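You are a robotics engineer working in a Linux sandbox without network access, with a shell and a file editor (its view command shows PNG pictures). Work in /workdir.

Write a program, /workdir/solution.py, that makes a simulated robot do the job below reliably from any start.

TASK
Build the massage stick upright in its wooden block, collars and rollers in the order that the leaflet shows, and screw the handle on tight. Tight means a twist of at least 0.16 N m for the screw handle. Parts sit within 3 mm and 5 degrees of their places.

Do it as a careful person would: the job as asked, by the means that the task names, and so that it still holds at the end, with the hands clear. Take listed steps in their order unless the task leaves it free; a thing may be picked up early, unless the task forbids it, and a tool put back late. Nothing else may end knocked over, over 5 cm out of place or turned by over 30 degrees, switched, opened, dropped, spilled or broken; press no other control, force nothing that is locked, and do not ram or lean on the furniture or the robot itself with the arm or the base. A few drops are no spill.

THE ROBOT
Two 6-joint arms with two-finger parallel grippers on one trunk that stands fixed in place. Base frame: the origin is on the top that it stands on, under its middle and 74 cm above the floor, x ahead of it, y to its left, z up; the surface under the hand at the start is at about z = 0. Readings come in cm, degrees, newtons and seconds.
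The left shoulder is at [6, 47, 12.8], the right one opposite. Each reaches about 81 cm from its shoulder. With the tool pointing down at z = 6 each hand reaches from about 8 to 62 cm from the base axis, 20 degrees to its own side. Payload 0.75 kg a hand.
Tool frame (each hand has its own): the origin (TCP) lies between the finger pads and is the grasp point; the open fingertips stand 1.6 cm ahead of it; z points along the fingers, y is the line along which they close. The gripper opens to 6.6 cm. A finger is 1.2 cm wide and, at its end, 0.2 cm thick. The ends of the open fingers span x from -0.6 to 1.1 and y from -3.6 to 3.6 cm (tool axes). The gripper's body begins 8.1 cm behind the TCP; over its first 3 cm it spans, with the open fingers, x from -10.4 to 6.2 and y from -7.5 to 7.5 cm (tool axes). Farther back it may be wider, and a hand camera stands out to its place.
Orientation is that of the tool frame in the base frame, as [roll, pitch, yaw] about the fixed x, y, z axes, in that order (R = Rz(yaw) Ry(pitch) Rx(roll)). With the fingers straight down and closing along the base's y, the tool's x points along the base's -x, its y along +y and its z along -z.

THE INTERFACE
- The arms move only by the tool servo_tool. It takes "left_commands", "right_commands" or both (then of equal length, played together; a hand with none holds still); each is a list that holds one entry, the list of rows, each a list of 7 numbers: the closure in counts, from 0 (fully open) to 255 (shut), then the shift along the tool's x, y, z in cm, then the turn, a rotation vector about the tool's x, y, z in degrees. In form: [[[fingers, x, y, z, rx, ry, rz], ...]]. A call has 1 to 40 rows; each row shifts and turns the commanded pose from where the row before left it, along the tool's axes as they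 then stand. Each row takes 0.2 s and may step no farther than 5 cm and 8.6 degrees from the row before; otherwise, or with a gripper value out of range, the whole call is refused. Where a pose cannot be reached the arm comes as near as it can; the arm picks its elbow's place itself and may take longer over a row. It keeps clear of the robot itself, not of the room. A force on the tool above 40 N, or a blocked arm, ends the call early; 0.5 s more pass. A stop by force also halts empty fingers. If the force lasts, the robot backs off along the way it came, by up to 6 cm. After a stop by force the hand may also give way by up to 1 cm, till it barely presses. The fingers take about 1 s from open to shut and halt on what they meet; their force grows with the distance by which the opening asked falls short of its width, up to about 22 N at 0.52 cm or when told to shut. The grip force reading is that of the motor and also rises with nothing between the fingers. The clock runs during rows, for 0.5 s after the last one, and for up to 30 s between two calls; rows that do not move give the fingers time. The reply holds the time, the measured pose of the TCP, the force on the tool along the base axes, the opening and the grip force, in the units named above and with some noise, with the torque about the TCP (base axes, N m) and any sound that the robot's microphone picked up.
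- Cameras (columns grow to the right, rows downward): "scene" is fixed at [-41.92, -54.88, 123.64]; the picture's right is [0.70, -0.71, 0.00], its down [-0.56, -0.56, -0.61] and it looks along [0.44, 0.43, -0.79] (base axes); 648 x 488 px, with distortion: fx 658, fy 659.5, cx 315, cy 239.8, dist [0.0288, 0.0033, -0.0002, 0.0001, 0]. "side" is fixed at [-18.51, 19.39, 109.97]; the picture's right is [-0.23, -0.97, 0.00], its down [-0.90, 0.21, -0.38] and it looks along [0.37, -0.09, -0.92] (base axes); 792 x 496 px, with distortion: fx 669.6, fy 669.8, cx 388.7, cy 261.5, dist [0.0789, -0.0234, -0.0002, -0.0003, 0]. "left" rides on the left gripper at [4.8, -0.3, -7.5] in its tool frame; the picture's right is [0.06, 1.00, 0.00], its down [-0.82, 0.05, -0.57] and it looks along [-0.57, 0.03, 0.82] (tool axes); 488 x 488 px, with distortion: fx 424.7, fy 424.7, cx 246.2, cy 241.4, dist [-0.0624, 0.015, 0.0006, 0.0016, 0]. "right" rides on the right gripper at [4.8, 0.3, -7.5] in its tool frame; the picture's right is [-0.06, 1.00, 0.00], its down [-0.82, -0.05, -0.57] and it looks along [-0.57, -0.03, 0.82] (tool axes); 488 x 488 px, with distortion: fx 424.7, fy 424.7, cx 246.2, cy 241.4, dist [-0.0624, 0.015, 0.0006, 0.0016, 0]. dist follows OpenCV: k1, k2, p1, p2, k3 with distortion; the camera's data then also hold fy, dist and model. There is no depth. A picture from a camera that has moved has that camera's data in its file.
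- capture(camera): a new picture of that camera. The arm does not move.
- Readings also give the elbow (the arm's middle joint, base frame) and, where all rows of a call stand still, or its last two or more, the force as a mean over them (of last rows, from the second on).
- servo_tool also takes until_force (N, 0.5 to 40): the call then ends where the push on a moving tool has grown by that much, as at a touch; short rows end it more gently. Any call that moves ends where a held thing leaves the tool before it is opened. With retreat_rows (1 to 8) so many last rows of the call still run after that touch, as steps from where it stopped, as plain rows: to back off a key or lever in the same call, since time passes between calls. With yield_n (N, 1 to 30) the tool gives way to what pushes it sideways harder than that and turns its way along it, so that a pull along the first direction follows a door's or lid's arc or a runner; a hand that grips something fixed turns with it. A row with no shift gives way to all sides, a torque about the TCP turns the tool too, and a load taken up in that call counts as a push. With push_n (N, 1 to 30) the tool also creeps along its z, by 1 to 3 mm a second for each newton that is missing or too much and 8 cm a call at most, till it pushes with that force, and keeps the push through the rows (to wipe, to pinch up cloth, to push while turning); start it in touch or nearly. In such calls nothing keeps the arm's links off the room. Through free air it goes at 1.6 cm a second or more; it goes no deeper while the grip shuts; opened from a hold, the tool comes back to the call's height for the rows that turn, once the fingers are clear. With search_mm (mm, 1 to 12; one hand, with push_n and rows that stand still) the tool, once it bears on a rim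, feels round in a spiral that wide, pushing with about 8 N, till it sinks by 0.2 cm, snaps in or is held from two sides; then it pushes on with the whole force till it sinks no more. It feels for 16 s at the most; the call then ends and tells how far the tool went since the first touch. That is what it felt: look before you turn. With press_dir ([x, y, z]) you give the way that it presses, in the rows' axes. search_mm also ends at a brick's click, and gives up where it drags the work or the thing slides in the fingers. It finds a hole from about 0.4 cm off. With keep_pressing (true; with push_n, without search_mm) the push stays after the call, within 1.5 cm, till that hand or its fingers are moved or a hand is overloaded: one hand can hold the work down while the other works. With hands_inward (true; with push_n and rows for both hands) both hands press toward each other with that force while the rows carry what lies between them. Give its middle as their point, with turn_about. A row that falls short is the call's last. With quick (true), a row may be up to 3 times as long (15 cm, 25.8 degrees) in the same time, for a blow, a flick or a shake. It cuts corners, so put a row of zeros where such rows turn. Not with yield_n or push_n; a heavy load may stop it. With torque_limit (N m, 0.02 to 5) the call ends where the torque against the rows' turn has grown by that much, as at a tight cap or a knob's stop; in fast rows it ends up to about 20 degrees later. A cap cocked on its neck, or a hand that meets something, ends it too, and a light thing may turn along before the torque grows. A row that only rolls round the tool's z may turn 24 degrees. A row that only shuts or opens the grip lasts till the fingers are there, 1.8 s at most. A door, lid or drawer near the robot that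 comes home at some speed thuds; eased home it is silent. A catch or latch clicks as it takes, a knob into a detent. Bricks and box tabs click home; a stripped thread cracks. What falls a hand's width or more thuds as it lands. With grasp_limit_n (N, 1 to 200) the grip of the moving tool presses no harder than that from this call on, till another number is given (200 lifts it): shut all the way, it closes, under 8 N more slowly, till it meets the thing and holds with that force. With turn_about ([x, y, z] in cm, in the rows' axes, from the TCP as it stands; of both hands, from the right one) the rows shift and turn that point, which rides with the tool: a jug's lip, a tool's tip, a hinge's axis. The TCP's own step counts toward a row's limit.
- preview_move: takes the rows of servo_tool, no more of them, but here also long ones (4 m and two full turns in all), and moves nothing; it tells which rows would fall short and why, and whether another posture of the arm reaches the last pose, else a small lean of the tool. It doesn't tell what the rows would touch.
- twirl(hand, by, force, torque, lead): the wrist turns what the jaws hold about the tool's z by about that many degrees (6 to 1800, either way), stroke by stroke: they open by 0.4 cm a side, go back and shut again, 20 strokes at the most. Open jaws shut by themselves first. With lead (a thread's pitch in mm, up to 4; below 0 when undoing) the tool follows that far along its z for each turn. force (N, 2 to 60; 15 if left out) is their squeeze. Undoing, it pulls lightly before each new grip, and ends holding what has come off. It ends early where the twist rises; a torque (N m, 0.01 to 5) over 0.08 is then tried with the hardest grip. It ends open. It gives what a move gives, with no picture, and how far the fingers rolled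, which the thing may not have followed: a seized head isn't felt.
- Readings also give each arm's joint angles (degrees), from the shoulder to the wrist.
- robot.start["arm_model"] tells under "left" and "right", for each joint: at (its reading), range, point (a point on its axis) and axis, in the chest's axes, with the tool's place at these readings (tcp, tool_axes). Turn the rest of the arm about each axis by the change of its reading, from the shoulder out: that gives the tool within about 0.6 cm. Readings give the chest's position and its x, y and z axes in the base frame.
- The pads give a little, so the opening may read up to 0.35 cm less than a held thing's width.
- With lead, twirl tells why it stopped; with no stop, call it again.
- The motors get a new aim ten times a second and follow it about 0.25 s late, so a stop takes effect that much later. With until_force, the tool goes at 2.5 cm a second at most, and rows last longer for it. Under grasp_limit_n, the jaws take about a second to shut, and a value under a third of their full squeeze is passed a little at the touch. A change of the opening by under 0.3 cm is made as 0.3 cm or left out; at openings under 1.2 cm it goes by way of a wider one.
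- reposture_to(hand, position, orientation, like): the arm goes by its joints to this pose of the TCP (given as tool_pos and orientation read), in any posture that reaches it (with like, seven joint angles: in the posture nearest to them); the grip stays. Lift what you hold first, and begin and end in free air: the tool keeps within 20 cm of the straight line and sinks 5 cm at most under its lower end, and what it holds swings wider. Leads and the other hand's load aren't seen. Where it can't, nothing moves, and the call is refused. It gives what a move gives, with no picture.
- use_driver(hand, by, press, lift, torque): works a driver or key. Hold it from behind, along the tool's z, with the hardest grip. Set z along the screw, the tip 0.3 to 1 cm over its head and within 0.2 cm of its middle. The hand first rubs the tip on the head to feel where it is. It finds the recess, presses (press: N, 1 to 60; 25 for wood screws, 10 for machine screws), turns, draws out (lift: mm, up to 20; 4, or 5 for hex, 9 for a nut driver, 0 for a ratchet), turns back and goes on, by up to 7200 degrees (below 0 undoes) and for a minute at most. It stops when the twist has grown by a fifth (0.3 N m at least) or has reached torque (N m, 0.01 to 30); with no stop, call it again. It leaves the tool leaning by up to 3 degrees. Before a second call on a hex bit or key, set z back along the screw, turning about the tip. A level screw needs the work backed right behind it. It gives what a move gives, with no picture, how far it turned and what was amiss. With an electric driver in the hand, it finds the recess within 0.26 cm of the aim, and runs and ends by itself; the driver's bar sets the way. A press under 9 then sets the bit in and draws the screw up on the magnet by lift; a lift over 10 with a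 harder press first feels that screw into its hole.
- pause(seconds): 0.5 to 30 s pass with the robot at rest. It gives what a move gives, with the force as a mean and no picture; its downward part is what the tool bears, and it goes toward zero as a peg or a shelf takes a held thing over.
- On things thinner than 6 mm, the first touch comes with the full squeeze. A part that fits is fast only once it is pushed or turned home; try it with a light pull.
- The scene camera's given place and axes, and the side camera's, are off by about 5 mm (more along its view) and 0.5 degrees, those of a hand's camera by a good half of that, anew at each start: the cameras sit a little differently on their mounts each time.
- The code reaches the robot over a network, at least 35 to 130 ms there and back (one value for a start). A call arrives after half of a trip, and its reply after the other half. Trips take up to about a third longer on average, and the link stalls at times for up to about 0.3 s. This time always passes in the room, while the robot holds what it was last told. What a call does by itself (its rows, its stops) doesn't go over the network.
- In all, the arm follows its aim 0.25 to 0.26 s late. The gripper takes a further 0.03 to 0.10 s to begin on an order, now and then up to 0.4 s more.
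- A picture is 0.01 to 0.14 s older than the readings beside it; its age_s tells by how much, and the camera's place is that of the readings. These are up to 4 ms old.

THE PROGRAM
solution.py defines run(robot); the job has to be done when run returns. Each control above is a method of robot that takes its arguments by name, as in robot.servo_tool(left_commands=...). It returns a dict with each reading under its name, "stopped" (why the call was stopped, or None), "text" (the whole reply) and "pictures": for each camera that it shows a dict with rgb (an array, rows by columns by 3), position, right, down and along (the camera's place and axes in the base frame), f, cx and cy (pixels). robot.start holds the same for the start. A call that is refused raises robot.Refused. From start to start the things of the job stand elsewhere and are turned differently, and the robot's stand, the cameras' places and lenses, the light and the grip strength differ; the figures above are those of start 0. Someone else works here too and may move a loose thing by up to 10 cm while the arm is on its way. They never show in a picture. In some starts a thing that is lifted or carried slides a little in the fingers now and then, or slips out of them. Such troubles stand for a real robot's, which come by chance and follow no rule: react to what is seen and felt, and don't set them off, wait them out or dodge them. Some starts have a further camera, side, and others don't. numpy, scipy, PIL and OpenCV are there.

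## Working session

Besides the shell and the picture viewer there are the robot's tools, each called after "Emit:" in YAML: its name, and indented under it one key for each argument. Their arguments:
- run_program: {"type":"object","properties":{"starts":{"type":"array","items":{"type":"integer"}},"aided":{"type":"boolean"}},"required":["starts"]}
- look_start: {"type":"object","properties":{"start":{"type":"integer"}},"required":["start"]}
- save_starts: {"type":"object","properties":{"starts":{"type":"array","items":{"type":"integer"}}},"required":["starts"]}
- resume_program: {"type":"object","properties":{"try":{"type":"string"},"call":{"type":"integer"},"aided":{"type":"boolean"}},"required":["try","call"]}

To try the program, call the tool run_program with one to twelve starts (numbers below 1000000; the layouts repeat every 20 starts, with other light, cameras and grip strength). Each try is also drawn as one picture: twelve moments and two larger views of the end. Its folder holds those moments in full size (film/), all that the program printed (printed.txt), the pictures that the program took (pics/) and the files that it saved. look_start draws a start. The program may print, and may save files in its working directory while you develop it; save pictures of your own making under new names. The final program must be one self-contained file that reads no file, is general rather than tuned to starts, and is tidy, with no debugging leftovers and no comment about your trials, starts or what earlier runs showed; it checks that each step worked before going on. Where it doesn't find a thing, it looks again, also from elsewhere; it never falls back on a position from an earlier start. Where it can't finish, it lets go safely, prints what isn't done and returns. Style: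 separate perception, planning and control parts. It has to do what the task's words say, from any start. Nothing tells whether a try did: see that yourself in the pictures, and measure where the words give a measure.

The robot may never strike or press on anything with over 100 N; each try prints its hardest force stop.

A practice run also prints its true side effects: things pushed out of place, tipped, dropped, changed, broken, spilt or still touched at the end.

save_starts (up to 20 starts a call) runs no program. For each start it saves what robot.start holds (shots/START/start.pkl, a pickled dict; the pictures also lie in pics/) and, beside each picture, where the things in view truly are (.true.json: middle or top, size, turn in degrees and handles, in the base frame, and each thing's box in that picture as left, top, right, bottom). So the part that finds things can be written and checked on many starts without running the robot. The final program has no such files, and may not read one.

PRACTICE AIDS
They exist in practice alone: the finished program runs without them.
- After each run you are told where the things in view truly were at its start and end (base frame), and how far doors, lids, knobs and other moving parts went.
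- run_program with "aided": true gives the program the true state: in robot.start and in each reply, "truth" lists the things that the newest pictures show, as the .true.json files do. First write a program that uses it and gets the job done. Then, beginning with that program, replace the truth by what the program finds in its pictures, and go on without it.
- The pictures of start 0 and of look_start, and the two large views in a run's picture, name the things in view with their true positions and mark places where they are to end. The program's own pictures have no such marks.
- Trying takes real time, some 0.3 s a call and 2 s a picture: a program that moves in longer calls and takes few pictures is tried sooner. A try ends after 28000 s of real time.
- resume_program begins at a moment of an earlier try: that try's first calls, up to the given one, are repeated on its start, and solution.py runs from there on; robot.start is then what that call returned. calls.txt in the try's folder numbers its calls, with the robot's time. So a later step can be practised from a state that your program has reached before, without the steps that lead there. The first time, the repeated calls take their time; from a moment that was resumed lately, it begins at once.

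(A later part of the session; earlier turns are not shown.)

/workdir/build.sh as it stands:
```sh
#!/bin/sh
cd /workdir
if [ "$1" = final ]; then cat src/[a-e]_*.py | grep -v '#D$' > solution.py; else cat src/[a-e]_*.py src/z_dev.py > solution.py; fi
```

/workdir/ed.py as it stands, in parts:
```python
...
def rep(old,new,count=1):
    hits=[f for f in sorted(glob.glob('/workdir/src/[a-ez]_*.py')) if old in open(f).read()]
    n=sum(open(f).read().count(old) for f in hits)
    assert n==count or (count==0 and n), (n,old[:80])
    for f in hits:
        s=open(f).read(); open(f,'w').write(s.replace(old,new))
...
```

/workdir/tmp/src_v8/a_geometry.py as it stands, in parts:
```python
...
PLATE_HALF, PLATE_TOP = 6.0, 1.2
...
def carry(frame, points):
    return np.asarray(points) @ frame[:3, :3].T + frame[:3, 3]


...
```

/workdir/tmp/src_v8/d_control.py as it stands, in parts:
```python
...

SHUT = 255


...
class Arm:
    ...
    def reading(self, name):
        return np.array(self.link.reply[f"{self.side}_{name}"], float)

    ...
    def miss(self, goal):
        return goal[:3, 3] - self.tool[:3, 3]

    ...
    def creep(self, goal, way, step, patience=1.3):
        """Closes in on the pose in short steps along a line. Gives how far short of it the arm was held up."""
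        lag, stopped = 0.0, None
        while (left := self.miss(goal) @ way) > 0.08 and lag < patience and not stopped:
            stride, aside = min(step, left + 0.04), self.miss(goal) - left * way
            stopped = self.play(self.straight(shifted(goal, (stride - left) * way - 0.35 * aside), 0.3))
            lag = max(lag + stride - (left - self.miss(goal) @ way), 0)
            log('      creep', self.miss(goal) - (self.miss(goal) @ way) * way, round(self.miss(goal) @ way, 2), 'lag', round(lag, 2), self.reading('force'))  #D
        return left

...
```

```bash
cd /workdir && grep -n -i "plate\|block" runs/041_start2022/log.txt | head -5 | cut -c1-250; grep -n "PLATE_HALF" src/*.py | cut -c1-200; cat src/b_perception.py | sed -n 1,330p
```

```text
src/a_geometry.py:38:PLATE_HALF, PLATE_TOP = 6.0, 1.2
src/b_perception.py:300:    side = grid([PLATE_HALF - 0.4, PLATE_HALF + 0.7], np.arange(-5, 5.1), [PLATE_TOP]).reshape(2, -1, 3)
src/c_planning.py:148:            found += [box(self.plate, (PLATE_HALF, PLATE_HALF, PLATE_TOP)),
src/c_planning.py:176:            level = PLATE_TOP * (np.abs(carry(np.linalg.inv(self.plate), part.centre)[:2]).max() < PLATE_HALF)


# ======================================================================================
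# Perception
# ======================================================================================

SHAPES = {kind: [lathe(piece) for piece in pieces] for kind, pieces in PROFILES.items()}
OPEN = 6.6
PAD = np.array([0.3, 0.0, 0.6])
# The finger on the tool's +y side, from its inner face; first the two corners of its tip.
FINGER = np.array([(0.96, 0, 1.35), (0, 0, 1.4), (-0.85, 0, -6.3), (2.6, 1.7, -5), (-2.3, 2.4, -5)])


def fingers(width):
    return [(FINGER + [0, width / 2, 0]) * [1, side, 1] for side in (-1, 1)]


def surface(part):
    return carry(pose(part.centre, basis(part.axis)), np.vstack(SHAPES[part.kind]))


def wood_colour(pictures):
    """The table's colour as one camera shows it."""
    rgb = np.vstack([picture["rgb"][::4, ::4].reshape(-1, 3) for picture in pictures]) + 4.0
    red, blue = np.log(rgb[:, 0] / rgb[:, 1]), np.log(rgb[:, 2] / rgb[:, 1])
    wood = (red > 0.18) & (red < 0.55) & (blue < -0.26) & (blue > -0.8) & (rgb[:, 1] > 40)
    if wood.mean() < 0.03:
        raise Setback("the camera does not show the table")
    return np.median(rgb[wood], 0)


def sample(image, pixels):
    """The image between its pixels; zero outside it."""
    flat = np.asarray(pixels, np.float32).reshape(1, -1, 2)
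    image = np.asarray(image, np.float32)
    runs = [cv2.remap(image, flat[:, k:k + 30000], None, cv2.INTER_LINEAR)[0] for k in range(0, flat.shape[1], 30000)]
    return np.concatenate(runs).reshape(np.shape(pixels)[:-1] + image.shape[2:])


def blobs(mask, least):
    """The pixels of each connected patch of the mask."""
    mask = cv2.morphologyEx(mask.astype(np.uint8), cv2.MORPH_OPEN, np.ones((3, 3)))
    count, labels, stats, _ = cv2.connectedComponentsWithStats(mask)
    return [np.argwhere(labels == k)[:, ::-1] for k in range(1, count) if stats[k, 4] >= least]


class View:
    """A picture with its camera's pose. Its colours are judged against the table's wood."""

    def __init__(self, picture, frame, wood):
        self.frame = frame
        self.focal = np.array([picture["f"], picture.get("fy", picture["f"])])
        self.middle = np.array([picture["cx"], picture["cy"]])
        self.dist = np.array(picture.get("dist", np.zeros(5)), float)
        self.tint = (cv2.GaussianBlur(picture["rgb"].astype(np.float32), (0, 0), 0.8) + 4) / np.float32(wood)
        r, self.grey, b = cv2.split(self.tint)
        red, blue = np.log(r / self.grey), np.log(b / self.grey)
        self.cool = (self.grey + b - 2 * r) / (1 + self.grey)
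        teal = -1.4 * red - blue > 0.35
        plain = np.where(teal, 0, 1.6 * blue - 1.2 * red)
        self.masks = {"orange": 1.6 * red - 1.8 * blue > 0.5, "teal": teal,
                      "pale": (plain > 0.45) & (self.grey > 0.55), "dark": (plain > 0.25) & (self.grey < 0.75)}
        self.masks["wood"] = ~np.any(list(self.masks.values()), 0)
        self.masks["plain"] = (plain > 0.3) & (self.grey > 0.3)
        self.clear = np.ones(r.shape, np.uint8)
        self.rgb, self.wood = picture["rgb"], wood  #D
        self.dbg = []  #D

    @property
    def position(self):
        return self.frame[:3, 3]

    def contrast(self, colour):
        """An image in which things of that colour stand out brightly from wood."""
        if colour == "dark":
            return np.minimum(self.cool, 0.15) - np.minimum(self.grey, 1.0)
        return {"orange": -self.cool, "white": 0.3 * self.grey}.get(colour, self.cool)

    def project(self, points):
        local = (np.asarray(points, float) - self.position) @ self.frame[:3, :3]
        depth = np.maximum(local[..., 2], 0.1)
        x, y = local[..., 0] / depth, local[..., 1] / depth
        k1, k2, p1, p2, k3 = self.dist
        r = np.minimum(x * x + y * y, 2.0)
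        gain = 1 + r * (k1 + r * (k2 + r * k3)) + np.clip(2 * p1 * y + 2 * p2 * x, -0.1, 0.1)
        return np.stack([x * gain + p2 * r, y * gain + p1 * r], -1) * self.focal + self.middle

    def rays(self, pixels):
        flat = (np.asarray(pixels, float) - self.middle) / self.focal
        ideal = cv2.undistortPoints(flat.reshape(-1, 1, 2), np.eye(3), self.dist).reshape(flat.shape)
        return unit(np.concatenate([ideal, np.ones_like(ideal[..., :1])], -1)) @ self.frame[:3, :3].T

    def on_level(self, rays, height):
        return self.position + rays * (height - self.position[2]) / np.minimum(rays[..., 2:], -1e-3)

    def scale(self, point):
        """Pixels per cm at a point."""
        return self.focal[0] / max((point - self.position) @ self.frame[:3, 2], 3.0)

    def hide(self, points, margin=5):
        """Marks what lies behind a convex thing as not seen."""
        points = points[(points - self.position) @ self.frame[:3, 2] > -2.0]
        if len(points):
            hull = cv2.convexHull(np.int32(self.project(points)))
            cv2.fillConvexPoly(self.clear, hull, 0)
            cv2.polylines(self.clear, [hull], True, 0, 2 * margin)

    def without(self, things):
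        view = copy(self)
        view.clear = self.clear.copy()
        for points in things:
            view.hide(points, 1)
        return view


def share(views, colour, points):
    """For each point, the share of the views seeing it in which it has that colour."""
    hits, seen = 0.0, 0.3
    for view in views:
        both = sample(np.dstack([view.masks[colour] & view.clear, view.clear]), view.project(points))
        hits, seen = hits + both[..., 0], seen + both[..., 1]
    return hits / seen


def outline(view, part, count=90):
    """Points of the part that lie on its silhouette, and the outward normals there in the picture."""
    pieces = [carry(pose(part.centre, basis(part.axis)), piece) for piece in SHAPES[part.kind]]
    hulls = [piece[cv2.convexHull(np.float32(view.project(piece)), returnPoints=False)[:, 0]] for piece in pieces]
    polygons, points, normals = [view.project(hull) @ [1, 1j] for hull in hulls], [], []
    for hull in hulls:
        loop = np.vstack([hull, hull[:1]])
        length = np.r_[0, np.cumsum(norm(np.cross(np.diff(loop, axis=0), unit(hull - view.position))))]
        before, here, after = (np.column_stack([np.interp((np.arange(count) + lead) / count * length[-1], length, c)
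                                                for c in loop.T]) for lead in (0.1, 0.5, 0.9))
        keep, pixels = np.ones(count, bool), view.project(here) @ [1, 1j]
        for other, corners in zip(hulls, polygons):
            if other is not hull:
                keep &= np.imag((pixels[:, None] - corners) * np.conj(np.roll(corners, -1) - corners)).min(1) < 0
        points.append(here[keep])
        normals.append((unit(view.project(after) - view.project(before))[:, ::-1] * [1, -1])[keep])
    return np.vstack(points), np.vstack(normals)


def find_edges(layers, starts, normals, reach):
    """Along each normal, the steepest fall of the first layer that has the second on its inner side."""
    steps = np.arange(-reach - 3, reach + 2.01, 0.5)
    value, inside, clear = np.moveaxis(sample(layers, starts[:, None] + normals[:, None] * steps[:, None]), 2, 0)
    fall = value[:, 2:-6] - value[:, 8:]
    merit = fall * (inside[:, :-8] > 0.4) * (clear[:, 8:] > 0.9) * (1 - 0.3 * (steps[5:-3] / reach) ** 2)
    lines, best = np.arange(len(starts)), np.argmax(merit[:, 1:-1], 1) + 1
    before, at, after = (fall[lines, best + k] for k in (-1, 0, 1))
    shift = np.clip(0.5 * (after - before) / np.maximum(2 * at - before - after, 1e-6), -1, 1)
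    return starts + normals * (steps[5:-3][best] + 0.5 * shift)[:, None], merit[lines, best] > 0.06


def fit_part(view, part, turns=(), reach=0.7, colour=None, needed=0.35):
    """Moves a part, and turns it about the given axes, till its silhouette lies on the picture's edges.

    The quality of the result is the share of its visible outline on which edges were found; at
    least the needed share of the outline counts as visible.
    """
    own = COLOUR[part.kind]
    inside = (view.masks[own] | view.masks["plain"] & (own in ("pale", "dark"))) & view.clear
    layers = np.float32(np.dstack([view.contrast(colour or own), inside, view.clear]))
    turns = np.reshape(turns, (-1, 3))
    for span in (reach, 0.6 * reach, 0.25, 0.15):
        points, normals = outline(view, part)
        pixels, scale = view.project(points), view.scale(part.centre)
        visible = sample(view.clear, pixels + 2 * normals) > 0.9
        edges, found = find_edges(layers, pixels, normals, max(2, round(span * scale)))
        found &= visible
        if found.sum() < 18:
            return Part(part.kind, part.centre, part.axis, 0.0)
        points, normals, edges, centre = points[found], normals[found], edges[found], part.centre
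        slack = 0.4 + scale * {"knobbly": 0.08, "handle": 0.03, "foot": 0.03}.get(part.kind, 0.012)

        def motion(x):
            return shifted(pivoted(np.eye(4), rotation(x[3:] @ turns), centre), x[:3])

        def misfit(x):
            return np.sum((view.project(carry(motion(x), points)) - edges) * normals, 1) / slack

        x = least_squares(lambda x: np.r_[misfit(x), 0.3 * x[:3], 0.1 * x[3:]], np.zeros(3 + len(turns)),
                          loss="soft_l1" if span == reach else "cauchy", ftol=1e-4).x
        part = part.moved(motion(x))
    part.quality = np.sum(np.abs(misfit(x)) < 2) / max(visible.sum(), needed * len(visible))
    view.dbg.append((edges, view.project(outline(view, part)[0])))  #D
    return part


def looks_right(view, ring):
    """Whether a ring shows its bore where that should be in sight, and is as white or as grey as its kind."""
    facing = ring.axis @ unit(view.position - ring.centre)
    face = pose(ring.centre, basis(np.sign(facing) * ring.axis)) @ pose(HALF[ring.kind] * UP)
    bore, rim, body, table = (sample(view.grey, view.project(points)) for points in (
        carry(face, lathe([(-0.15, 0.3)], 8)), carry(face, lathe([(0, 1.05)], 12)),
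        0.75 * surface(ring) + 0.25 * ring.centre, ring.centre + lathe([(0, 4.0)], 24)))
    low, high = {"collar": (1.35, np.inf), "smooth": (0, 1.7)}.get(ring.kind, (0, np.inf))
    whiteness = np.percentile(body, 85) / np.clip(np.percentile(table, 60), 0.6, 1.2)
    return low < whiteness < high and (abs(facing) < 0.35 or bore.min() < 0.8 * np.median(rim))


def bore_merit(view, ring):
    """How well the two rims of the bore's chamfer lie on edges of the picture."""
    half = HALF[ring.kind] * np.sign(ring.axis @ (view.position - ring.centre))
    rims = ((half, 0.71), (half - 0.15 * np.sign(half), 0.56))
    sides = lathe([(z, radius + side) for side in (-0.05, 0.05) for z, radius in rims])
    inner, outer = sample(view.grey, view.project(carry(pose(ring.centre, basis(ring.axis)), sides))).reshape(2, -1)
    return np.tanh(12 * np.abs(outer - inner) / (outer + inner + 0.1)).mean()


def fit_load(view, load):
    """A part between the fingers, which may have slid, and swung about the line from pad to pad."""
    def swung(part, angles, centre):
        return [part.moved(pivoted(np.eye(4), rotation(angle * view.tool[:3, 1]), centre)) for angle in angles]

    pad = carry(view.tool, PAD)
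    starts = swung(load, (0, -20, 20, -40, 40, -60, 60), pad)
    if load.kind == "handle":
        # Its bulges repeat, so a fit that has shifted along the axis has to be clearly better.
        overhang = (load.centre - pad) @ load.axis
        fits = [fit_part(view, start, basis(start.axis).T[:2]) for start in starts]
        return max(fits, key=lambda fit: fit.quality - 0.25 * abs((fit.centre - pad) @ fit.axis - overhang))
    starts += [load.moved(pose(slide * load.axis)) for slide in (-1.2, 1.2)]
    fit = max((fit_part(view, start) for start in starts), key=lambda fit: fit.quality)
    for angles in (range(-80, 81, 2), range(-8, 9)):
        fit = fit_part(view, max(swung(fit, angles, fit.centre), key=lambda ring: bore_merit(view, ring)), reach=0.3)
    if HALF[load.kind] * norm(np.cross(fit.axis, load.axis)) < 0.1:
        fit.axis = load.axis
    return fit


def guesses(kind, spots):
    """How parts of that kind may lie in a patch of their colour: for each part, the ways to try."""
    spread, ways = np.linalg.eigh(np.cov(spots.T))
    width, length = 4 * np.sqrt(np.abs(spread[1:])) / RADIUS[kind]
    centre, across, along = spots.mean(0), ways[:, 1], ways[:, 2]
    if kind == "handle":
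        shifts, axes = (0,) if 1.4 < width < 4.7 and 3.0 < length < 13 else (), [along, -along, UP, -UP]
    else:
        shifts = () if width < 0.6 or length > 6 else (0,) if length < 3.4 else (-1, 1)
        axes = [UP, across, along] + [unit(UP + way) for way in (across, -across, along, -along)]
    return [[Part(kind, centre + shift * RADIUS[kind] * along, axis) for axis in axes] for shift in shifts]


def best_fit(view, ways, tolerance):
    """Of the ways in which one part may lie, the one that suits the view best, as a list of one or none."""
    fits = []
    for guess in ways:
        handle, flat = guess.kind == "handle", guess.axis[2] == 1
        part = fit_part(view, guess, UP if handle or flat else basis(guess.axis).T[:2], needed=0.8)
        height = abs(part.centre[2] - part.rest) - (PLATE_TOP if part.centre[2] > part.rest else 0)
        if part.quality > 0.65 and height < tolerance * view.position[2] and (handle or looks_right(view, part)):
            doubt = 0 if abs(part.axis[2]) > 0.88 else 0.15 if abs(part.axis[2]) < 0.25 else 0.3
            fits.append((part.quality - doubt + (0 if handle else bore_merit(view, part)), part))
            if flat and fits[0][0] > 1.3:
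                break
            if not (flat or handle):
                part.axis, part.quality = part.axis if doubt else UP, 0.74 * part.quality
    return [part for _, part in best_first(fits)[:1]]


def on_wood(view, part):
    """Whether the part is near enough to tell, and has the table round it."""
    points, normals = outline(view, part)
    around = view.project(points) + normals * max(4, 0.6 * view.scale(part.centre))
    wood = sample(view.masks["wood"] & view.clear, around).sum() / max(sample(view.clear, around).sum(), 1)
    return norm(part.centre - view.position) < min(20 + 55 * wood, 70)


def find_parts(view, kinds=RINGS + ("handle",), tolerance=0.08):
    """The parts on the table. Their distance, judged by their size, may be off by that share."""
    found = []
    for kind in kinds:
        for pixels in blobs(view.masks[COLOUR[kind]] & view.clear, 150):
            spots = view.on_level(view.rays(pixels[::1 + len(pixels) // 1500]), min(HALF[kind], RADIUS[kind]))
            found += [part for ways in guesses(kind, spots) for part in best_fit(view, ways, tolerance)]
    return found


def find_foot(views, spots, stack_top):
    """Among spots on the table, the one where a slim column of that height hides the wood in every view."""
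    heights = np.linspace(6.0, stack_top - 0.5, 6)
    around = share(views, "wood", spots[:, None] + lathe([(height, 4.0) for height in heights], 6)).mean(1)
    merits = around - 2 * share(views, "wood", spots[:, None] + grid([0], [0], heights)).max(1)
    log('foot', merits.max(), spots[np.argmax(merits)], np.max(merits * (norm(spots - spots[np.argmax(merits)]) > 4)))  #D
    if merits.max() < 0.4:
        return None
    peak = (merits > merits.max() - 0.1) & (norm(spots - spots[np.argmax(merits)]) < 3)
    foot = Part("foot", spots[peak].mean(0) + FOOT_MIDDLE * UP, UP)
    if stack_top > STACK_FOOT:
        return foot
    fits = [(view, fit_part(view, foot, reach=1.2)) for view in views]
    places = [view.on_level(unit(fit.centre - view.position), FOOT_MIDDLE) for view, fit in fits if fit.quality > 0.5]
    return Part("foot", np.median(places, 0), UP) if places else None


def find_plate(views, foot):
    """The pose of the block's square plate, from the edges that surround the foot."""
    side = grid([PLATE_HALF - 0.4, PLATE_HALF + 0.7], np.arange(-5, 5.1), [PLATE_TOP]).reshape(2, -1, 3)

    def contrast(angle):
        rim = np.stack([side @ about(2, angle + 90 * k).T for k in range(4)], 1) + foot.centre * FLAT
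        total = 0.0
        for view in views:
            pixels = view.project(rim)
            inner, outer = sample(view.grey / view.tint[..., 0], pixels)
            total += np.sum(np.where(np.abs(inner - outer) < 0.2, inner - outer, 0) * sample(view.clear, pixels).min(0))
        return total

    return pose(foot.centre * FLAT, about(2, max(np.arange(0, 90, 3.0), key=contrast)))


def page_points(places, spots):
    """Spots (across, up) of the leaflet's page for each place (x, y of its lower edge, facing)."""
    across, up = np.transpose(spots)
    lean = np.radians(PAGE_LEAN)
    local = np.column_stack([-np.where(up > 0, up * np.sin(lean), up), across, np.maximum(up, 0) * np.cos(lean)])
    return local @ np.swapaxes(about(2, places[..., 2]), -1, -2) + (places * FLAT)[..., None, :]


def disc_merit(views, places, gap=0.6):
    dark = share(views, "dark", page_points(places, DISC + max(0.85 * DISC_RADIUS - gap, 0.5) * circle(10)))
    pale = share(views, "pale", page_points(places, DISC + (DISC_RADIUS + min(gap, 1.2)) * circle(10)))
    return np.mean(dark * pale, -1)


def find_leaflet(views, places):
    """The place at which the page's pale edge borders on wood and its dark disc on pale paper."""
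    def merit(places, gap):
```

```bash
cd /workdir && cp -r src tmp/src_v9 && cat ed.py && python3 - <<'EOF'
from ed import *
rep("""            level = PLATE_TOP * (np.abs(carry(np.linalg.inv(self.plate), part.centre)[:2]).max() < PLATE_HALF)
""","""            level = PLATE_TOP * (np.abs(carry(np.linalg.inv(self.plate), part.centre)[:2]).max() < PLATE_HALF + 0.7)
""")
rep("""        lag, stopped = 0.0, None
        while (left := self.miss(goal) @ way) > 0.08 and lag < patience and not stopped:
""","""        lag, stopped, idle = 0.0, None, self.reading("force")
        while (left := self.miss(goal) @ way) > 0.08 and lag < patience and not stopped:
""")
rep("""            lag = max(lag + stride - (left - self.miss(goal) @ way), 0)
""","""            lag = max(lag + stride - (left - self.miss(goal) @ way), 0)
            stopped = stopped or (lag > 0.5 and (idle - self.reading("force")) @ way > FIRM)
""")
rep("""SHUT = 255
""","""SHUT, FIRM = 255, 18.0
""")
EOF
cat src/z_dev.py; sed -n 330,540p src/b_perception.py
```

```text
import glob
def rep(old,new,count=1):
    hits=[f for f in sorted(glob.glob('/workdir/src/[a-ez]_*.py')) if old in open(f).read()]
    n=sum(open(f).read().count(old) for f in hits)
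    assert n==count or (count==0 and n), (n,old[:80])
    for f in hits:
        s=open(f).read(); open(f,'w').write(s.replace(old,new))
def between(a,b,new):
    hits=[f for f in sorted(glob.glob('/workdir/src/[a-ez]_*.py')) if a in open(f).read()]
    assert len(hits)==1,(hits,a)
    s=open(hits[0]).read(); i=s.index(a); j=s.index(b,i+1) if b else len(s); open(hits[0],'w').write(s[:i]+new+s[j:])


import pickle as _pickle, time as _time, os as _os
np.set_printoptions(suppress=True, linewidth=200, precision=2, legacy='1.25')
_S = {'n': 0, 'truth': {}, 'views': [], 'robot': None, 'out': '.'}
def log(*a):
    s = ' '.join([f"[{_S['n']}]"] + [f"{x.kind}{x.centre}{x.axis}q{x.quality:.2f}" if isinstance(x, Part) else f'{x:.2f}' if isinstance(x, (float, np.floating)) else str(x) for x in a])
    if _S.get('file'): _S['file'].write(s + '\n'); _S['file'].flush()
    if not _S.get('file') or (str(a[0]).strip()[:3].isupper() and a[0] not in ('ON', 'SETBACK', 'STOPPED', 'STROKE', 'ORDER') and 'thud' not in s): print(s[:200], flush=True)
def truth_of(name):
    return [(t.get('centre'), t.get('yaw'), t.get('tilt')) for t in _S['truth'] if name in t['name']]
def truth_error(part):
    ts = truth_of(part.kind)
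    if not ts: return ''
    t = min(ts, key=lambda t: norm(part.centre - t[0])); return f"err{part.centre - t[0]} tilt {t[2]}"
def check_scene(scene):
    for p in scene.parts: log('  part', p, p.sure)
    log('  foot', scene.foot, heading(scene.plate[:3, 0]))
def _flush():
    for n, v in _S['views']:
        im = v.rgb[:, :, ::-1].copy(); im[v.clear == 0] //= 2; im[v.clear == 0, 0] += 30
        for e, m in v.dbg:
            for pts, c in ((m, (0, 255, 0)), (e, (0, 0, 255))):
                for p in np.round(pts).astype(int):
                    if 0 <= p[0] < im.shape[1] and 0 <= p[1] < im.shape[0]: im[p[1], p[0]] = c
        if v.dbg or not _os.path.exists(f"{_S['out']}/v{n}.png"): cv2.imwrite(f"{_S['out']}/v{n}.png", im)
    _S['views'] = []
def seen_view(v):
    if len(_S['views']) > 20: _flush()
    n = _S['ids'].get(id(v.rgb), 0); _S['views'].append((n, v)); j = _S.get('job')
    if _S.get('vf') and j and hasattr(j, 'scene'):
        a = min(j.arms, key=lambda a: norm(a.tool[:3, 3] - v.tool[:3, 3])); L = a.load; sc = j.scene
        _pickle.dump((n, v.frame, v.wood, np.packbits(v.clear), v.tool, dict(stud=sc.stud, foot=sc.foot and sc.foot.centre, stack=list(sc.stack), leaflet=sc.leaflet, plate=sc.plate,
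            parts=[(p.kind, p.centre, p.axis, p.quality) for p in sc.parts], errors=[b.calibration.errors for b in j.arms],
            load=L and (L.kind, L.centre, L.axis), width=float(a.reading('grip_width')), closure=a.closure, truth=_S['truth'])), _S['vf']); _S['vf'].flush()
class _Rec:
    def __init__(s, robot):
        s.r = robot; s.start = robot.start; s.Refused = robot.Refused; s.f = open('rec.pkl', 'wb') if _S['out'] == '.' else None; _S['ids'] = {}
        if s.f: _pickle.dump(s.start, s.f); _S['file'] = open('log.txt', 'w'); _S['vf'] = open('views.pkl', 'wb')
    def __getattr__(s, name):
        def call(**kw):
            o = getattr(s.r, name)(**kw); _S['n'] += 1
            if s.f: _pickle.dump((name, kw, o), s.f); s.f.flush()
            if o.get('truth'): _S['truth'] = o['truth']
            for p in (o.get('pictures') or {}).values(): _S['ids'][id(p['rgb'])] = _S['n']
            t = o.get('text', '')
            if o.get('stopped'): log('STOPPED', o['stopped'])
            for line in t.split('\n'):
                if name != 'preview_move' and ('heard' in line or 'short by' in line or 'as near as' in line): log('TEXT', line[:230])
            return o
        return call
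_init = Job.__init__
def _init2(s, r): _S['job'] = s; _init(s, r)
Job.__init__ = _init2
def _scenario(name):
    rnd = np.random.default_rng(_START)
    def attempt(j, f, n=8):
        for _ in range(n):
            try: return f()
            except Setback as e:
                log('SETBACK', e)
                with suppress(Setback): j.free_hands()
        raise Setback('dev: gave up')
    def drop(j):
        a = j.arm; az = j.planner.mountings(a, a.load)[0][1]; c = j.planner.path(a, a.chain.solve(j.planner.above_stud(a, az)))
        P = [q for x, y in zip(c, c[1:]) for q in a.rows(lambda t: x + t * (y - x), 3.0, 7.5)]; P += P[-1:] * 2
        lo = next(i for i, q in enumerate(P) if a.chain.tool(q)[2, 3] > 12); k = int(rnd.uniform(lo - 2, len(P) - 3))
        rows = a.commands(P[:k + 3])
        for r in rows[k:]: r[0] = 0
        if len(rows) > 40: a.link.move(**{a.side + '_commands': [rows[:-40]]})
        a.link.move(**{a.side + '_commands': [rows[-40:]]}); kind = a.load.kind; a.load = None; a.grip(0)
        j.arms[0].link.robot.pause(seconds=6); a.picture(); T = truth_of(kind if kind != 'handle' else 'screw'); log('DROPPED', kind, a.tool[:3, 3], T)
        if sum(t[0][2] > -5 for t in T) < j.order.count(kind): del j.order[len(j.scene.stack)]; log('LOST', kind); return True
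    def mess(j):
        j.survey()
        while j.missing:
            k = len(j.scene.stack); attempt(j, j.take_next)
            if drop(j): continue
            try:
                if j.missing == ['handle']: attempt(j, lambda: (j.take_next(), j.line_up())); log('HANDLE lined up'); break
                j.step = j.thread
                while len(j.scene.stack) == k: attempt(j, lambda: j.step())
            except Setback:
                log('GAVE UP', j.order[k]); del j.order[k]; j.withdraw()
    def lay(j):
        a = j.arm; t = next(j.planner.set_downs(a, a.load)); p = t[:3, 3] * FLAT + 3.6 * UP
        t = j.planner.ranked(a, [[pose(p + 5 * UP, hand_axes(z, -46)), pose(p, hand_axes(z, -46))] for z in range(0, 360, 20)], a.load)[0][1]
        j.travel(a, t[0]); a.settle(t[1], .4); kind = a.load.kind; j.release(a); a.picture(); log('LAID', kind, truth_of(kind))
    def rings(j):
        j.survey(); j.order = ['knobbly', 'smooth', 'ribbed', 'collar', 'smooth', 'knobbly', 'ribbed', 'collar', 'handle']
        for k in range(4):
            for how in name:
                attempt(j, j.take_next); (drop if how == 'd' else lay)(j)
            j.step = j.thread
            while len(j.scene.stack) == k: attempt(j, lambda: j.step())
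    def handle(j):
        j.survey(); j.order = ['handle'] + j.order[:-1]
        for tilt in (10, -15, -43):
            attempt(j, j.take_next); attempt(j, j.line_up); j.free_hands(); j.put_down(j.arm)
            p = j.scene.loose('handle')[0]; ax = hand_axes(heading(p.axis), tilt); g = pose(p.centre - p.axis - ax @ PAD, ax)
            for a in [a for a in j.arms if j.planner.ranked(a, [[backed(g, 9), g]], without=p)][:1]:
                j.pick(a, p, g); log('SWUNG', a.load); a.load = TURNING_GRIP.moved(np.eye(4))
                attempt(j, lambda: (j.take_next(), j.line_up())); j.free_hands(); j.put_down(j.arm)
            attempt(j, j.take_next); drop(j)
        attempt(j, j.take_next)
    Job.build = {'h': handle, 'm': mess}.get(name, rings)
try: _START = int(_os.getcwd().split('start')[-1])
except ValueError: _START = int(_os.environ.get('START', -1))
if _START >= 1000: _scenario({1: 'h', 2: 'm', 3: 'l'}[_START // 1000])
def _resumed(robot):
    D = _pickle.load(open(f'/workdir/tmp/resume{_START}.pkl', 'rb')); robot.start.setdefault('arm_model', D['model']); build = Job.build
    def go(j):
        for a, (e, t, w) in zip(j.arms, D['arms']): a.calibration.errors, a.calibration.tip_rays, a.wood = e, t, w
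        sc = j.scene; sc.foot = Part('foot', D['foot'], UP); sc.plate, sc.leaflet, sc.stud, sc.mapped = D['plate'], D['leaflet'], D['stud'], True
        j.order = ['collar', 'knobbly', 'smooth', 'ribbed', 'ribbed', 'smooth', 'knobbly', 'collar', 'handle']; sc.stack = j.order[:D['done']]; j.step = j.mount; j.arm = j.arms[1]
        build(j)
    Job.build = go
_run = run
def run(robot):
    t = _time.time(); c = _time.process_time()
    if robot.start.get('time_s', 0) > 1: _resumed(robot)
    try: _run(_Rec(robot))
    finally: _flush(); log('END real', _time.time() - t, 'cpu', _time.process_time() - c)
    def merit(places, gap):
        edge = PAGE_WIDTH / 2
        inner, outer = (np.vstack([grid(np.linspace(-18, 18, 8), [way * gap]),
                                   grid([way * gap - edge, edge - way * gap], [2, 5, 8, 11])]) for way in (1, -1))
        pale = share(views, "pale", page_points(places, np.vstack([inner, grid([-10, 0, 10], [12, 22])])))
        rim = pale[:, :16] * share(views, "wood", page_points(places, outer))
        return (rim.mean(1) + 0.5 * disc_merit(views, places, gap)) * pale[:, 16:].mean(1)

    middles = share(views, "pale", page_points(places, [(-12, 4), (8, 4), (-9, 14), (0, 14), (9, 14)])).mean(1)
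    places = places[np.argsort(-middles)[:4000]]
    for gap, step in ((3.0, 1.0), (1.5, 0.4), (0.6, 0.15), (0.3, 0.0)):
        merits = merit(places, gap)
        best = places[np.argmax(merits)]
        places = best + grid(*[np.arange(-4, 5)] * 3) * step * [1, 1, 2]
    log('leaflet', best, merits.max(), disc_merit(views, best))  #D
    return best if merits.max() > 0.15 else None


def read_panel(view, place, middle):
    """The roller that the panel round that spot of the page adds, or None where the view does not show it."""
    window = view.project(page_points(place, middle + grid(*[np.linspace(-2.4, 2.4, 25)] * 2))).reshape(25, 25, 2)
    paper = sample(view.masks["pale"] & view.clear, window)
    if sample(view.clear, window).min() < 0.5 or paper[:, [0, -1]].mean() < 0.9:
        return None
    patch = sample(view.tint, window)
    patch = cv2.blur(patch / np.percentile(patch, 75, axis=(0, 1)), (7, 7)).reshape(-1, 3)
    red, green, _ = patch[np.argmin(patch.sum(1))]
    log('panel', middle, red, green)  #D
    if not 0.12 < green < 0.58:
        return None
    return "knobbly" if red > 1.28 * green else "ribbed" if red < 0.83 * green else "smooth"


def read_roller(views, place, middle):
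    """The roller that a panel adds, if that reading leads by two views."""
    votes = [read_panel(view, place, middle) for view in views]
    second, first = sorted(RINGS, key=votes.count)[-2:]
    return first if votes.count(first) >= votes.count(second) + 2 else None


def find_stud(view, guess):
    """The rod's tip, which shows from straight above as concentric edges."""
    offsets = 0.025 * grid(*[np.arange(-96, 97)] * 2, [0]).reshape(193, 193, 3)
    pixels = view.project(guess + offsets)
    across, along = np.gradient(sample(np.log(view.tint), pixels), 0.025, axis=(0, 1))
    slope = np.sum((across + 1j * along) ** 2, -1) * sample(view.clear, pixels)
    slope /= np.abs(slope) + 4.0
    spokes = offsets[72:-72, 72:-72] @ [1, 1j, 0]
    rims = sum(np.exp(-((np.abs(spokes) - radius) / 0.045) ** 2) for radius in (0.3, 0.4, 0.49))
    kernel = rims / rims.sum() * np.exp(2j * np.angle(spokes))
    merit = sum(cv2.filter2D(part(slope).copy(), -1, part(kernel).copy()) for part in (np.real, np.imag))
    merit *= norm(offsets) < 1.8
    stud = guess + offsets.reshape(-1, 3)[np.argmax(merit)]
    log('    stud', stud, stud - guess, merit.max())  #D
    view.dbg.append((view.project(stud[None]), view.project(stud + lathe([(0, 0.7)], 24))))  #D
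    return stud if merit.max() > 0.25 else None


def handle_gap(view, top):
    """The height of the handle's mouth over the collar whose upper face is at top; None without a handle.

    It is measured from the collar's lower edge to the dark groove over the handle's flange.
    """
    if share([view], "dark", top + grid([0], [0], np.arange(3, 9))).mean() < 0.5:
        return None
    heights = np.arange(-2.2, 4.2, 0.025)
    fronts = top + about(2, np.arange(-15, 16, 3)) @ unit((view.position - top) * FLAT) * RADIUS["collar"]
    _, green, blue = sample(np.log(view.tint), view.project(fronts[:, None] + heights[:, None] * UP)).mean(0).T
    collar = heights[4 + np.argmax((blue[8:] - blue[:-8]) * (heights[4:-4] < -0.2))]
    gaps = heights[8:] - collar - 2.07
    return gaps[np.argmax(np.where(np.abs(gaps - GAP_SEATED) < 1.0, green[:-8] - 3 * green[8:], -np.inf))]


def lies_on_stack(view, place, below):
    """Whether a view from the side shows the ring at that place of the rod, on a part of the kind below.

    The ring has to hide the face that it lies on; on its own kind, its upper face has to show.
    """
    kind, white = place.kind, place.kind == "collar"
    fit = fit_part(view, place, reach=0.9, colour="white" if white else None)
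    sight = fit.centre - view.position
    centre = view.position + sight * norm((place.centre - view.position) * FLAT) / norm(sight * FLAT)
    lower, upper = (centre + lathe([(side * HALF[kind], RADIUS[kind] - 0.45)], 16) for side in (-1, 1))
    coloured = share([view], COLOUR[kind], upper if below == kind else lower).mean() > 0.5
    bright = np.median(sample(view.grey, view.project(upper))) > 1.15
    log('    on stack', fit.quality, centre - place.centre, coloured, bright)  #D
    return fit.quality > 0.25 and abs(centre[2] - place.centre[2]) < 0.7 and coloured and (bright or not white)


def find_fingertips(views):
    """The pixels of the two open fingers' foremost corners, from what is dark in all of the views."""
    dark = np.percentile([view.grey - view.cool for view in views], 75, axis=0) < 0.65
    height, width = dark.shape
    tips = []
    for side in (1, -1):
        patches = [p for p in blobs(dark, height * width // 50) if side * (p[:, 0].mean() - width / 2) < 0]
        if not patches:
            raise Setback("the camera does not show its fingers")
        pixels = max(patches, key=len)
        tips.append(pixels[np.argmax(pixels @ [0.7 * side, -1])])
    return np.array(tips)


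class Twist:
    """The twist between the two hands, in N m beyond what their wrists feel while the handle runs freely.

    The handle is tight once both wrists have felt a lasting twist and it has been turned on for a few steps.
    """

    BEARING, LASTING, LIMIT, STEPS = 0.13, 0.2, 0.42, 8

    def __init__(self):
        self.idle, self.felt, self.bearing = [], [], 0

    def note(self, torques, stopped=None):
        twists = torques - np.median(self.idle or [torques], 0)
        if twists.min() < self.BEARING:
            self.idle.append(torques)
        self.bearing = self.STEPS if stopped or twists.min() > self.BEARING else max(self.bearing - 1, 0)
        self.felt = self.felt + [twists] if self.bearing and not stopped else []
        log('      twist', torques, twists, self.bearing, len(self.felt), [(a.reading('force'), float(a.reading('grip_width')), float(a.reading('grasp_force'))) for a in _S['job'].arms])  #D

    @property
    def lasting(self):
        return max((np.mean(self.felt[k:k + 3], 0).min() for k in range(len(self.felt) - 2)), default=0)

    @property
    def tight(self):
        return self.lasting > (self.LASTING if len(self.felt) >= self.STEPS else self.LIMIT)


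class Calibration:
    """Where an arm's tool and camera truly are, given what its motors read."""

    # Expected sizes of: joint offsets, joint sag under load, the camera's shift and turn on its mount.
    SPREAD = np.array([1.5, 1.5, 1.5, 4, 3, 3, 1e-3, 0.1, 0.2, 1, 1, 1e-3, 0.3, 0.3, 0.3, 0.4, 0.4, 0.4])

    def __init__(self, chain, mount):
        self.chain, self.nominal = chain, mount
        self.errors = np.zeros(len(self.SPREAD))
        self.tip_rays = None
        self.sightings = []

    @property
    def mount(self):
        return pose(self.errors[12:15]) @ self.nominal @ pose(np.zeros(3), rotation(self.errors[15:]))

    def true(self, read):
        return read + self.errors[:6] - self.errors[6:12] * self.chain.load(read)

    def read(self, true):
        return 2 * true - self.true(true)

    def camera(self, read):
        return self.chain.tool(self.true(read)) @ self.mount

    def note(self, read, view, parts):
        self.sightings += [(read, carry(np.linalg.inv(view.frame), part.centre), RINGS.index(part.kind))
                           for part in parts if part.kind in RINGS and part.upright and part.quality > 0.75]

    def set_tips(self, rays):
        """Places the camera on its mount by the directions in which it sees the fingertips."""
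        def misfit(errors):
            self.errors = errors
            return self.own_misfit()

        self.tip_rays = rays
        self.errors = least_squares(misfit, 0 * self.errors).x

    def own_misfit(self):
        tips = carry(np.linalg.inv(self.mount), [finger[0] for finger in fingers(OPEN)])
        return np.r_[self.errors / self.SPREAD, np.ravel(unit(tips) - self.tip_rays) / 0.004]


def calibrate(calibrations, radii):
    """Adjusts the arms till each ring lies on the table, and at one place, in all its sightings.

    Sightings closer together than a radius count as one ring; the radii are tried in turn.
    """
    reads = [np.array([sighting[0] for sighting in c.sightings]).reshape(-1, 6) for c in calibrations]
    if sum(map(len, reads)) < 6:
        raise Setback("too few of the parts are in sight")
    local, kinds = (np.array([sighting[k] for c in calibrations for sighting in c.sightings]) for k in (1, 2))
    rest, noise = np.array([HALF[kind] for kind in RINGS])[kinds], 0.04 + 0.0015 * norm(local)

    def landed(x):
        for c, errors in zip(calibrations, np.split(x[len(RINGS):], len(calibrations))):
            c.errors = errors * c.SPREAD
        cameras = np.concatenate([c.camera(read) for c, read in zip(calibrations, reads)])
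        sights = np.einsum("nij,nj->ni", cameras[:, :3, :3], local)
        stretch = (rest - cameras[:, 2, 3]) / sights[:, 2]
        return cameras[:, :2, 3] + sights[:, :2] * stretch[:, None], stretch - 1 - 0.015 * x[kinds]

    def misfit(x):
        spots, stretch = landed(x)
        seen = np.r_[np.ravel((spots - mean @ spots) / noise[:, None]), stretch / 0.012]
        tamed = np.sign(seen) * 2 * np.sqrt(np.log1p(seen ** 2 / 4))
        return np.concatenate([tamed, x[:len(RINGS)]] + [c.own_misfit() for c in calibrations])

    x = np.concatenate([np.zeros(len(RINGS))] + [c.errors / c.SPREAD for c in calibrations])
    for radius in radii:
        spots = landed(x)[0]
        mean = ((norm(spots[:, None] - spots) <= radius) & (kinds[:, None] == kinds)) / noise ** 2
        mean /= mean.sum(1, keepdims=True)
        x = least_squares(misfit, x, ftol=1e-4).x
    landed(x)
    spots, stretch = landed(x)  #D
    log('calib', len(kinds), 'size', 0.015 * x[:4] * 100, 'xy med/90', np.percentile(norm(spots - mean @ spots), [50, 90]), 'range%', 100 * np.median(np.abs(stretch)))  #D
    for c in calibrations: log('   ', c.errors)  #D
```

```bash
cd /workdir && ./build.sh final && python3 tmp/unused.py; wc -l solution.py; grep -n "log(\|#D\|truth" solution.py; sed -n 1,60p solution.py; cp solution.py tmp/sol_042_final.py
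```

```text
UNDEFINED ask {'refusal'}
UNDEFINED build {'setback'}
UNDEFINED run {'setback'}
1913 lines; longest 120
DEBUG? 1622     def first_open(self, ways):
DEBUG? 1630             if way := self.first_open(planner.fetchings(parts)):
DEBUG? 1636         if way := self.first_open((merit, *pair, grasp) for pair in pairs
DEBUG? 1641         if way := self.first_open((merit, *pair, *how) for pair in pairs for merit, *how in planner.shoves(*pair)):
1913 solution.py
260:    red, blue = np.log(rgb[:, 0] / rgb[:, 1]), np.log(rgb[:, 2] / rgb[:, 1])
292:        red, blue = np.log(r / self.grey), np.log(b / self.grey)
603:    across, along = np.gradient(sample(np.log(view.tint), pixels), 0.025, axis=(0, 1))
624:    _, green, blue = sample(np.log(view.tint), view.project(fronts[:, None] + heights[:, None] * UP)).mean(0).T
"""Threads the collars and rollers of a massage stick on its rod and screws the handle on tight.

Lengths are in cm, angles in degrees; a pose is a 4 x 4 matrix in the base frame.
"""
import itertools
from contextlib import suppress
from copy import copy
from dataclasses import dataclass

import cv2
import numpy as np
from scipy.optimize import least_squares
from scipy.sparse.csgraph import dijkstra
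from scipy.spatial.transform import Rotation

# ======================================================================================
# The kit
# ======================================================================================

FLANGE, BULGE = 1.8, 1.25
# Each shape is a list of convex pieces, each piece a list of (distance along the axis from the
# middle, radius). A handle's axis points from its threaded mouth to its closed end; the "foot"
# is as much of the rod's own handle as shows above the block.
PROFILES = {
    "collar": [[(-0.5, 1.42), (-0.42, 1.5), (0.42, 1.5), (0.5, 1.42)]],
    "smooth": [[(-1.2, 1.8), (-1.05, 1.93), (-0.6, 2.04), (0.6, 2.04), (1.05, 1.93), (1.2, 1.8)]],
    "ribbed": [[(-1.2, 1.8), (-0.9, 2.04), (0.9, 2.04), (1.2, 1.8)]],
    "knobbly": [[(-1.2, 1.75), (-0.65, 2.02), (0.65, 2.02), (1.2, 1.75)]],
    "handle": [[(-4.7, 1.7), (-4.6, FLANGE), (-3.95, FLANGE), (-3.85, 1.7)]] + [
        [(min(bulge + d, 4.7), 1.46 + 0.04 * np.cos(5 * d)) for d in (-0.7, -0.3, -0.15, 0, 0.15, 0.3, 0.7)]
        for bulge in np.arange(-2.93, 4.7, BULGE)],
    "foot": [[(2.8, 1.7), (2.7, FLANGE), (2.05, FLANGE), (1.95, 1.7)], [(1.95, 1.47), (-2.8, 1.47)]],
}
HALF = {"collar": 0.5, "smooth": 1.2, "ribbed": 1.2, "knobbly": 1.2, "handle": 4.7, "foot": 2.8}
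RADIUS = {"collar": 1.5, "smooth": 2.05, "ribbed": 2.05, "knobbly": 2.05, "handle": 1.5, "foot": 1.5}
COLOUR = {"collar": "pale", "smooth": "pale", "ribbed": "teal", "knobbly": "orange", "handle": "dark", "foot": "dark"}
RINGS = ("collar", "smooth", "ribbed", "knobbly")
PLATE_HALF, PLATE_TOP = 6.0, 1.2
SOCKET_RADIUS, SOCKET_TOP = 3.25, 4.6
STACK_FOOT = 10.2
FOOT_MIDDLE = STACK_FOOT - HALF["foot"]
STUD_TOP = 28.0
# The handle's mouth over the last collar when it is set on the stud and when it is home; the turn in between.
GAP_SEATED, GAP_HOME, THREAD = 0.9, 0.2, 2200.0
PAGE_WIDTH, PAGE_HEIGHT, PAGE_LEAN, EASEL_DEPTH = 42.0, 30.0, 28.0, 19.3
# The middles (across, up) of the leaflet's panels that add a roller, between those for the two collars.
ROLLER_PANELS = np.array([(10.0 * (panel % 4) - 15, 23.0 - 8.8 * (panel // 4)) for panel in range(2, 8)])
# The dark disc in the leaflet's last panel.
DISC, DISC_RADIUS = np.array([15.1, 5.0]), 3.5

# ======================================================================================
# Geometry
# ======================================================================================

UP = np.array([0.0, 0.0, 1.0])
FLAT = np.array([1.0, 1.0, 0.0])


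class Setback(Exception):
    """A step did not work out."""
```

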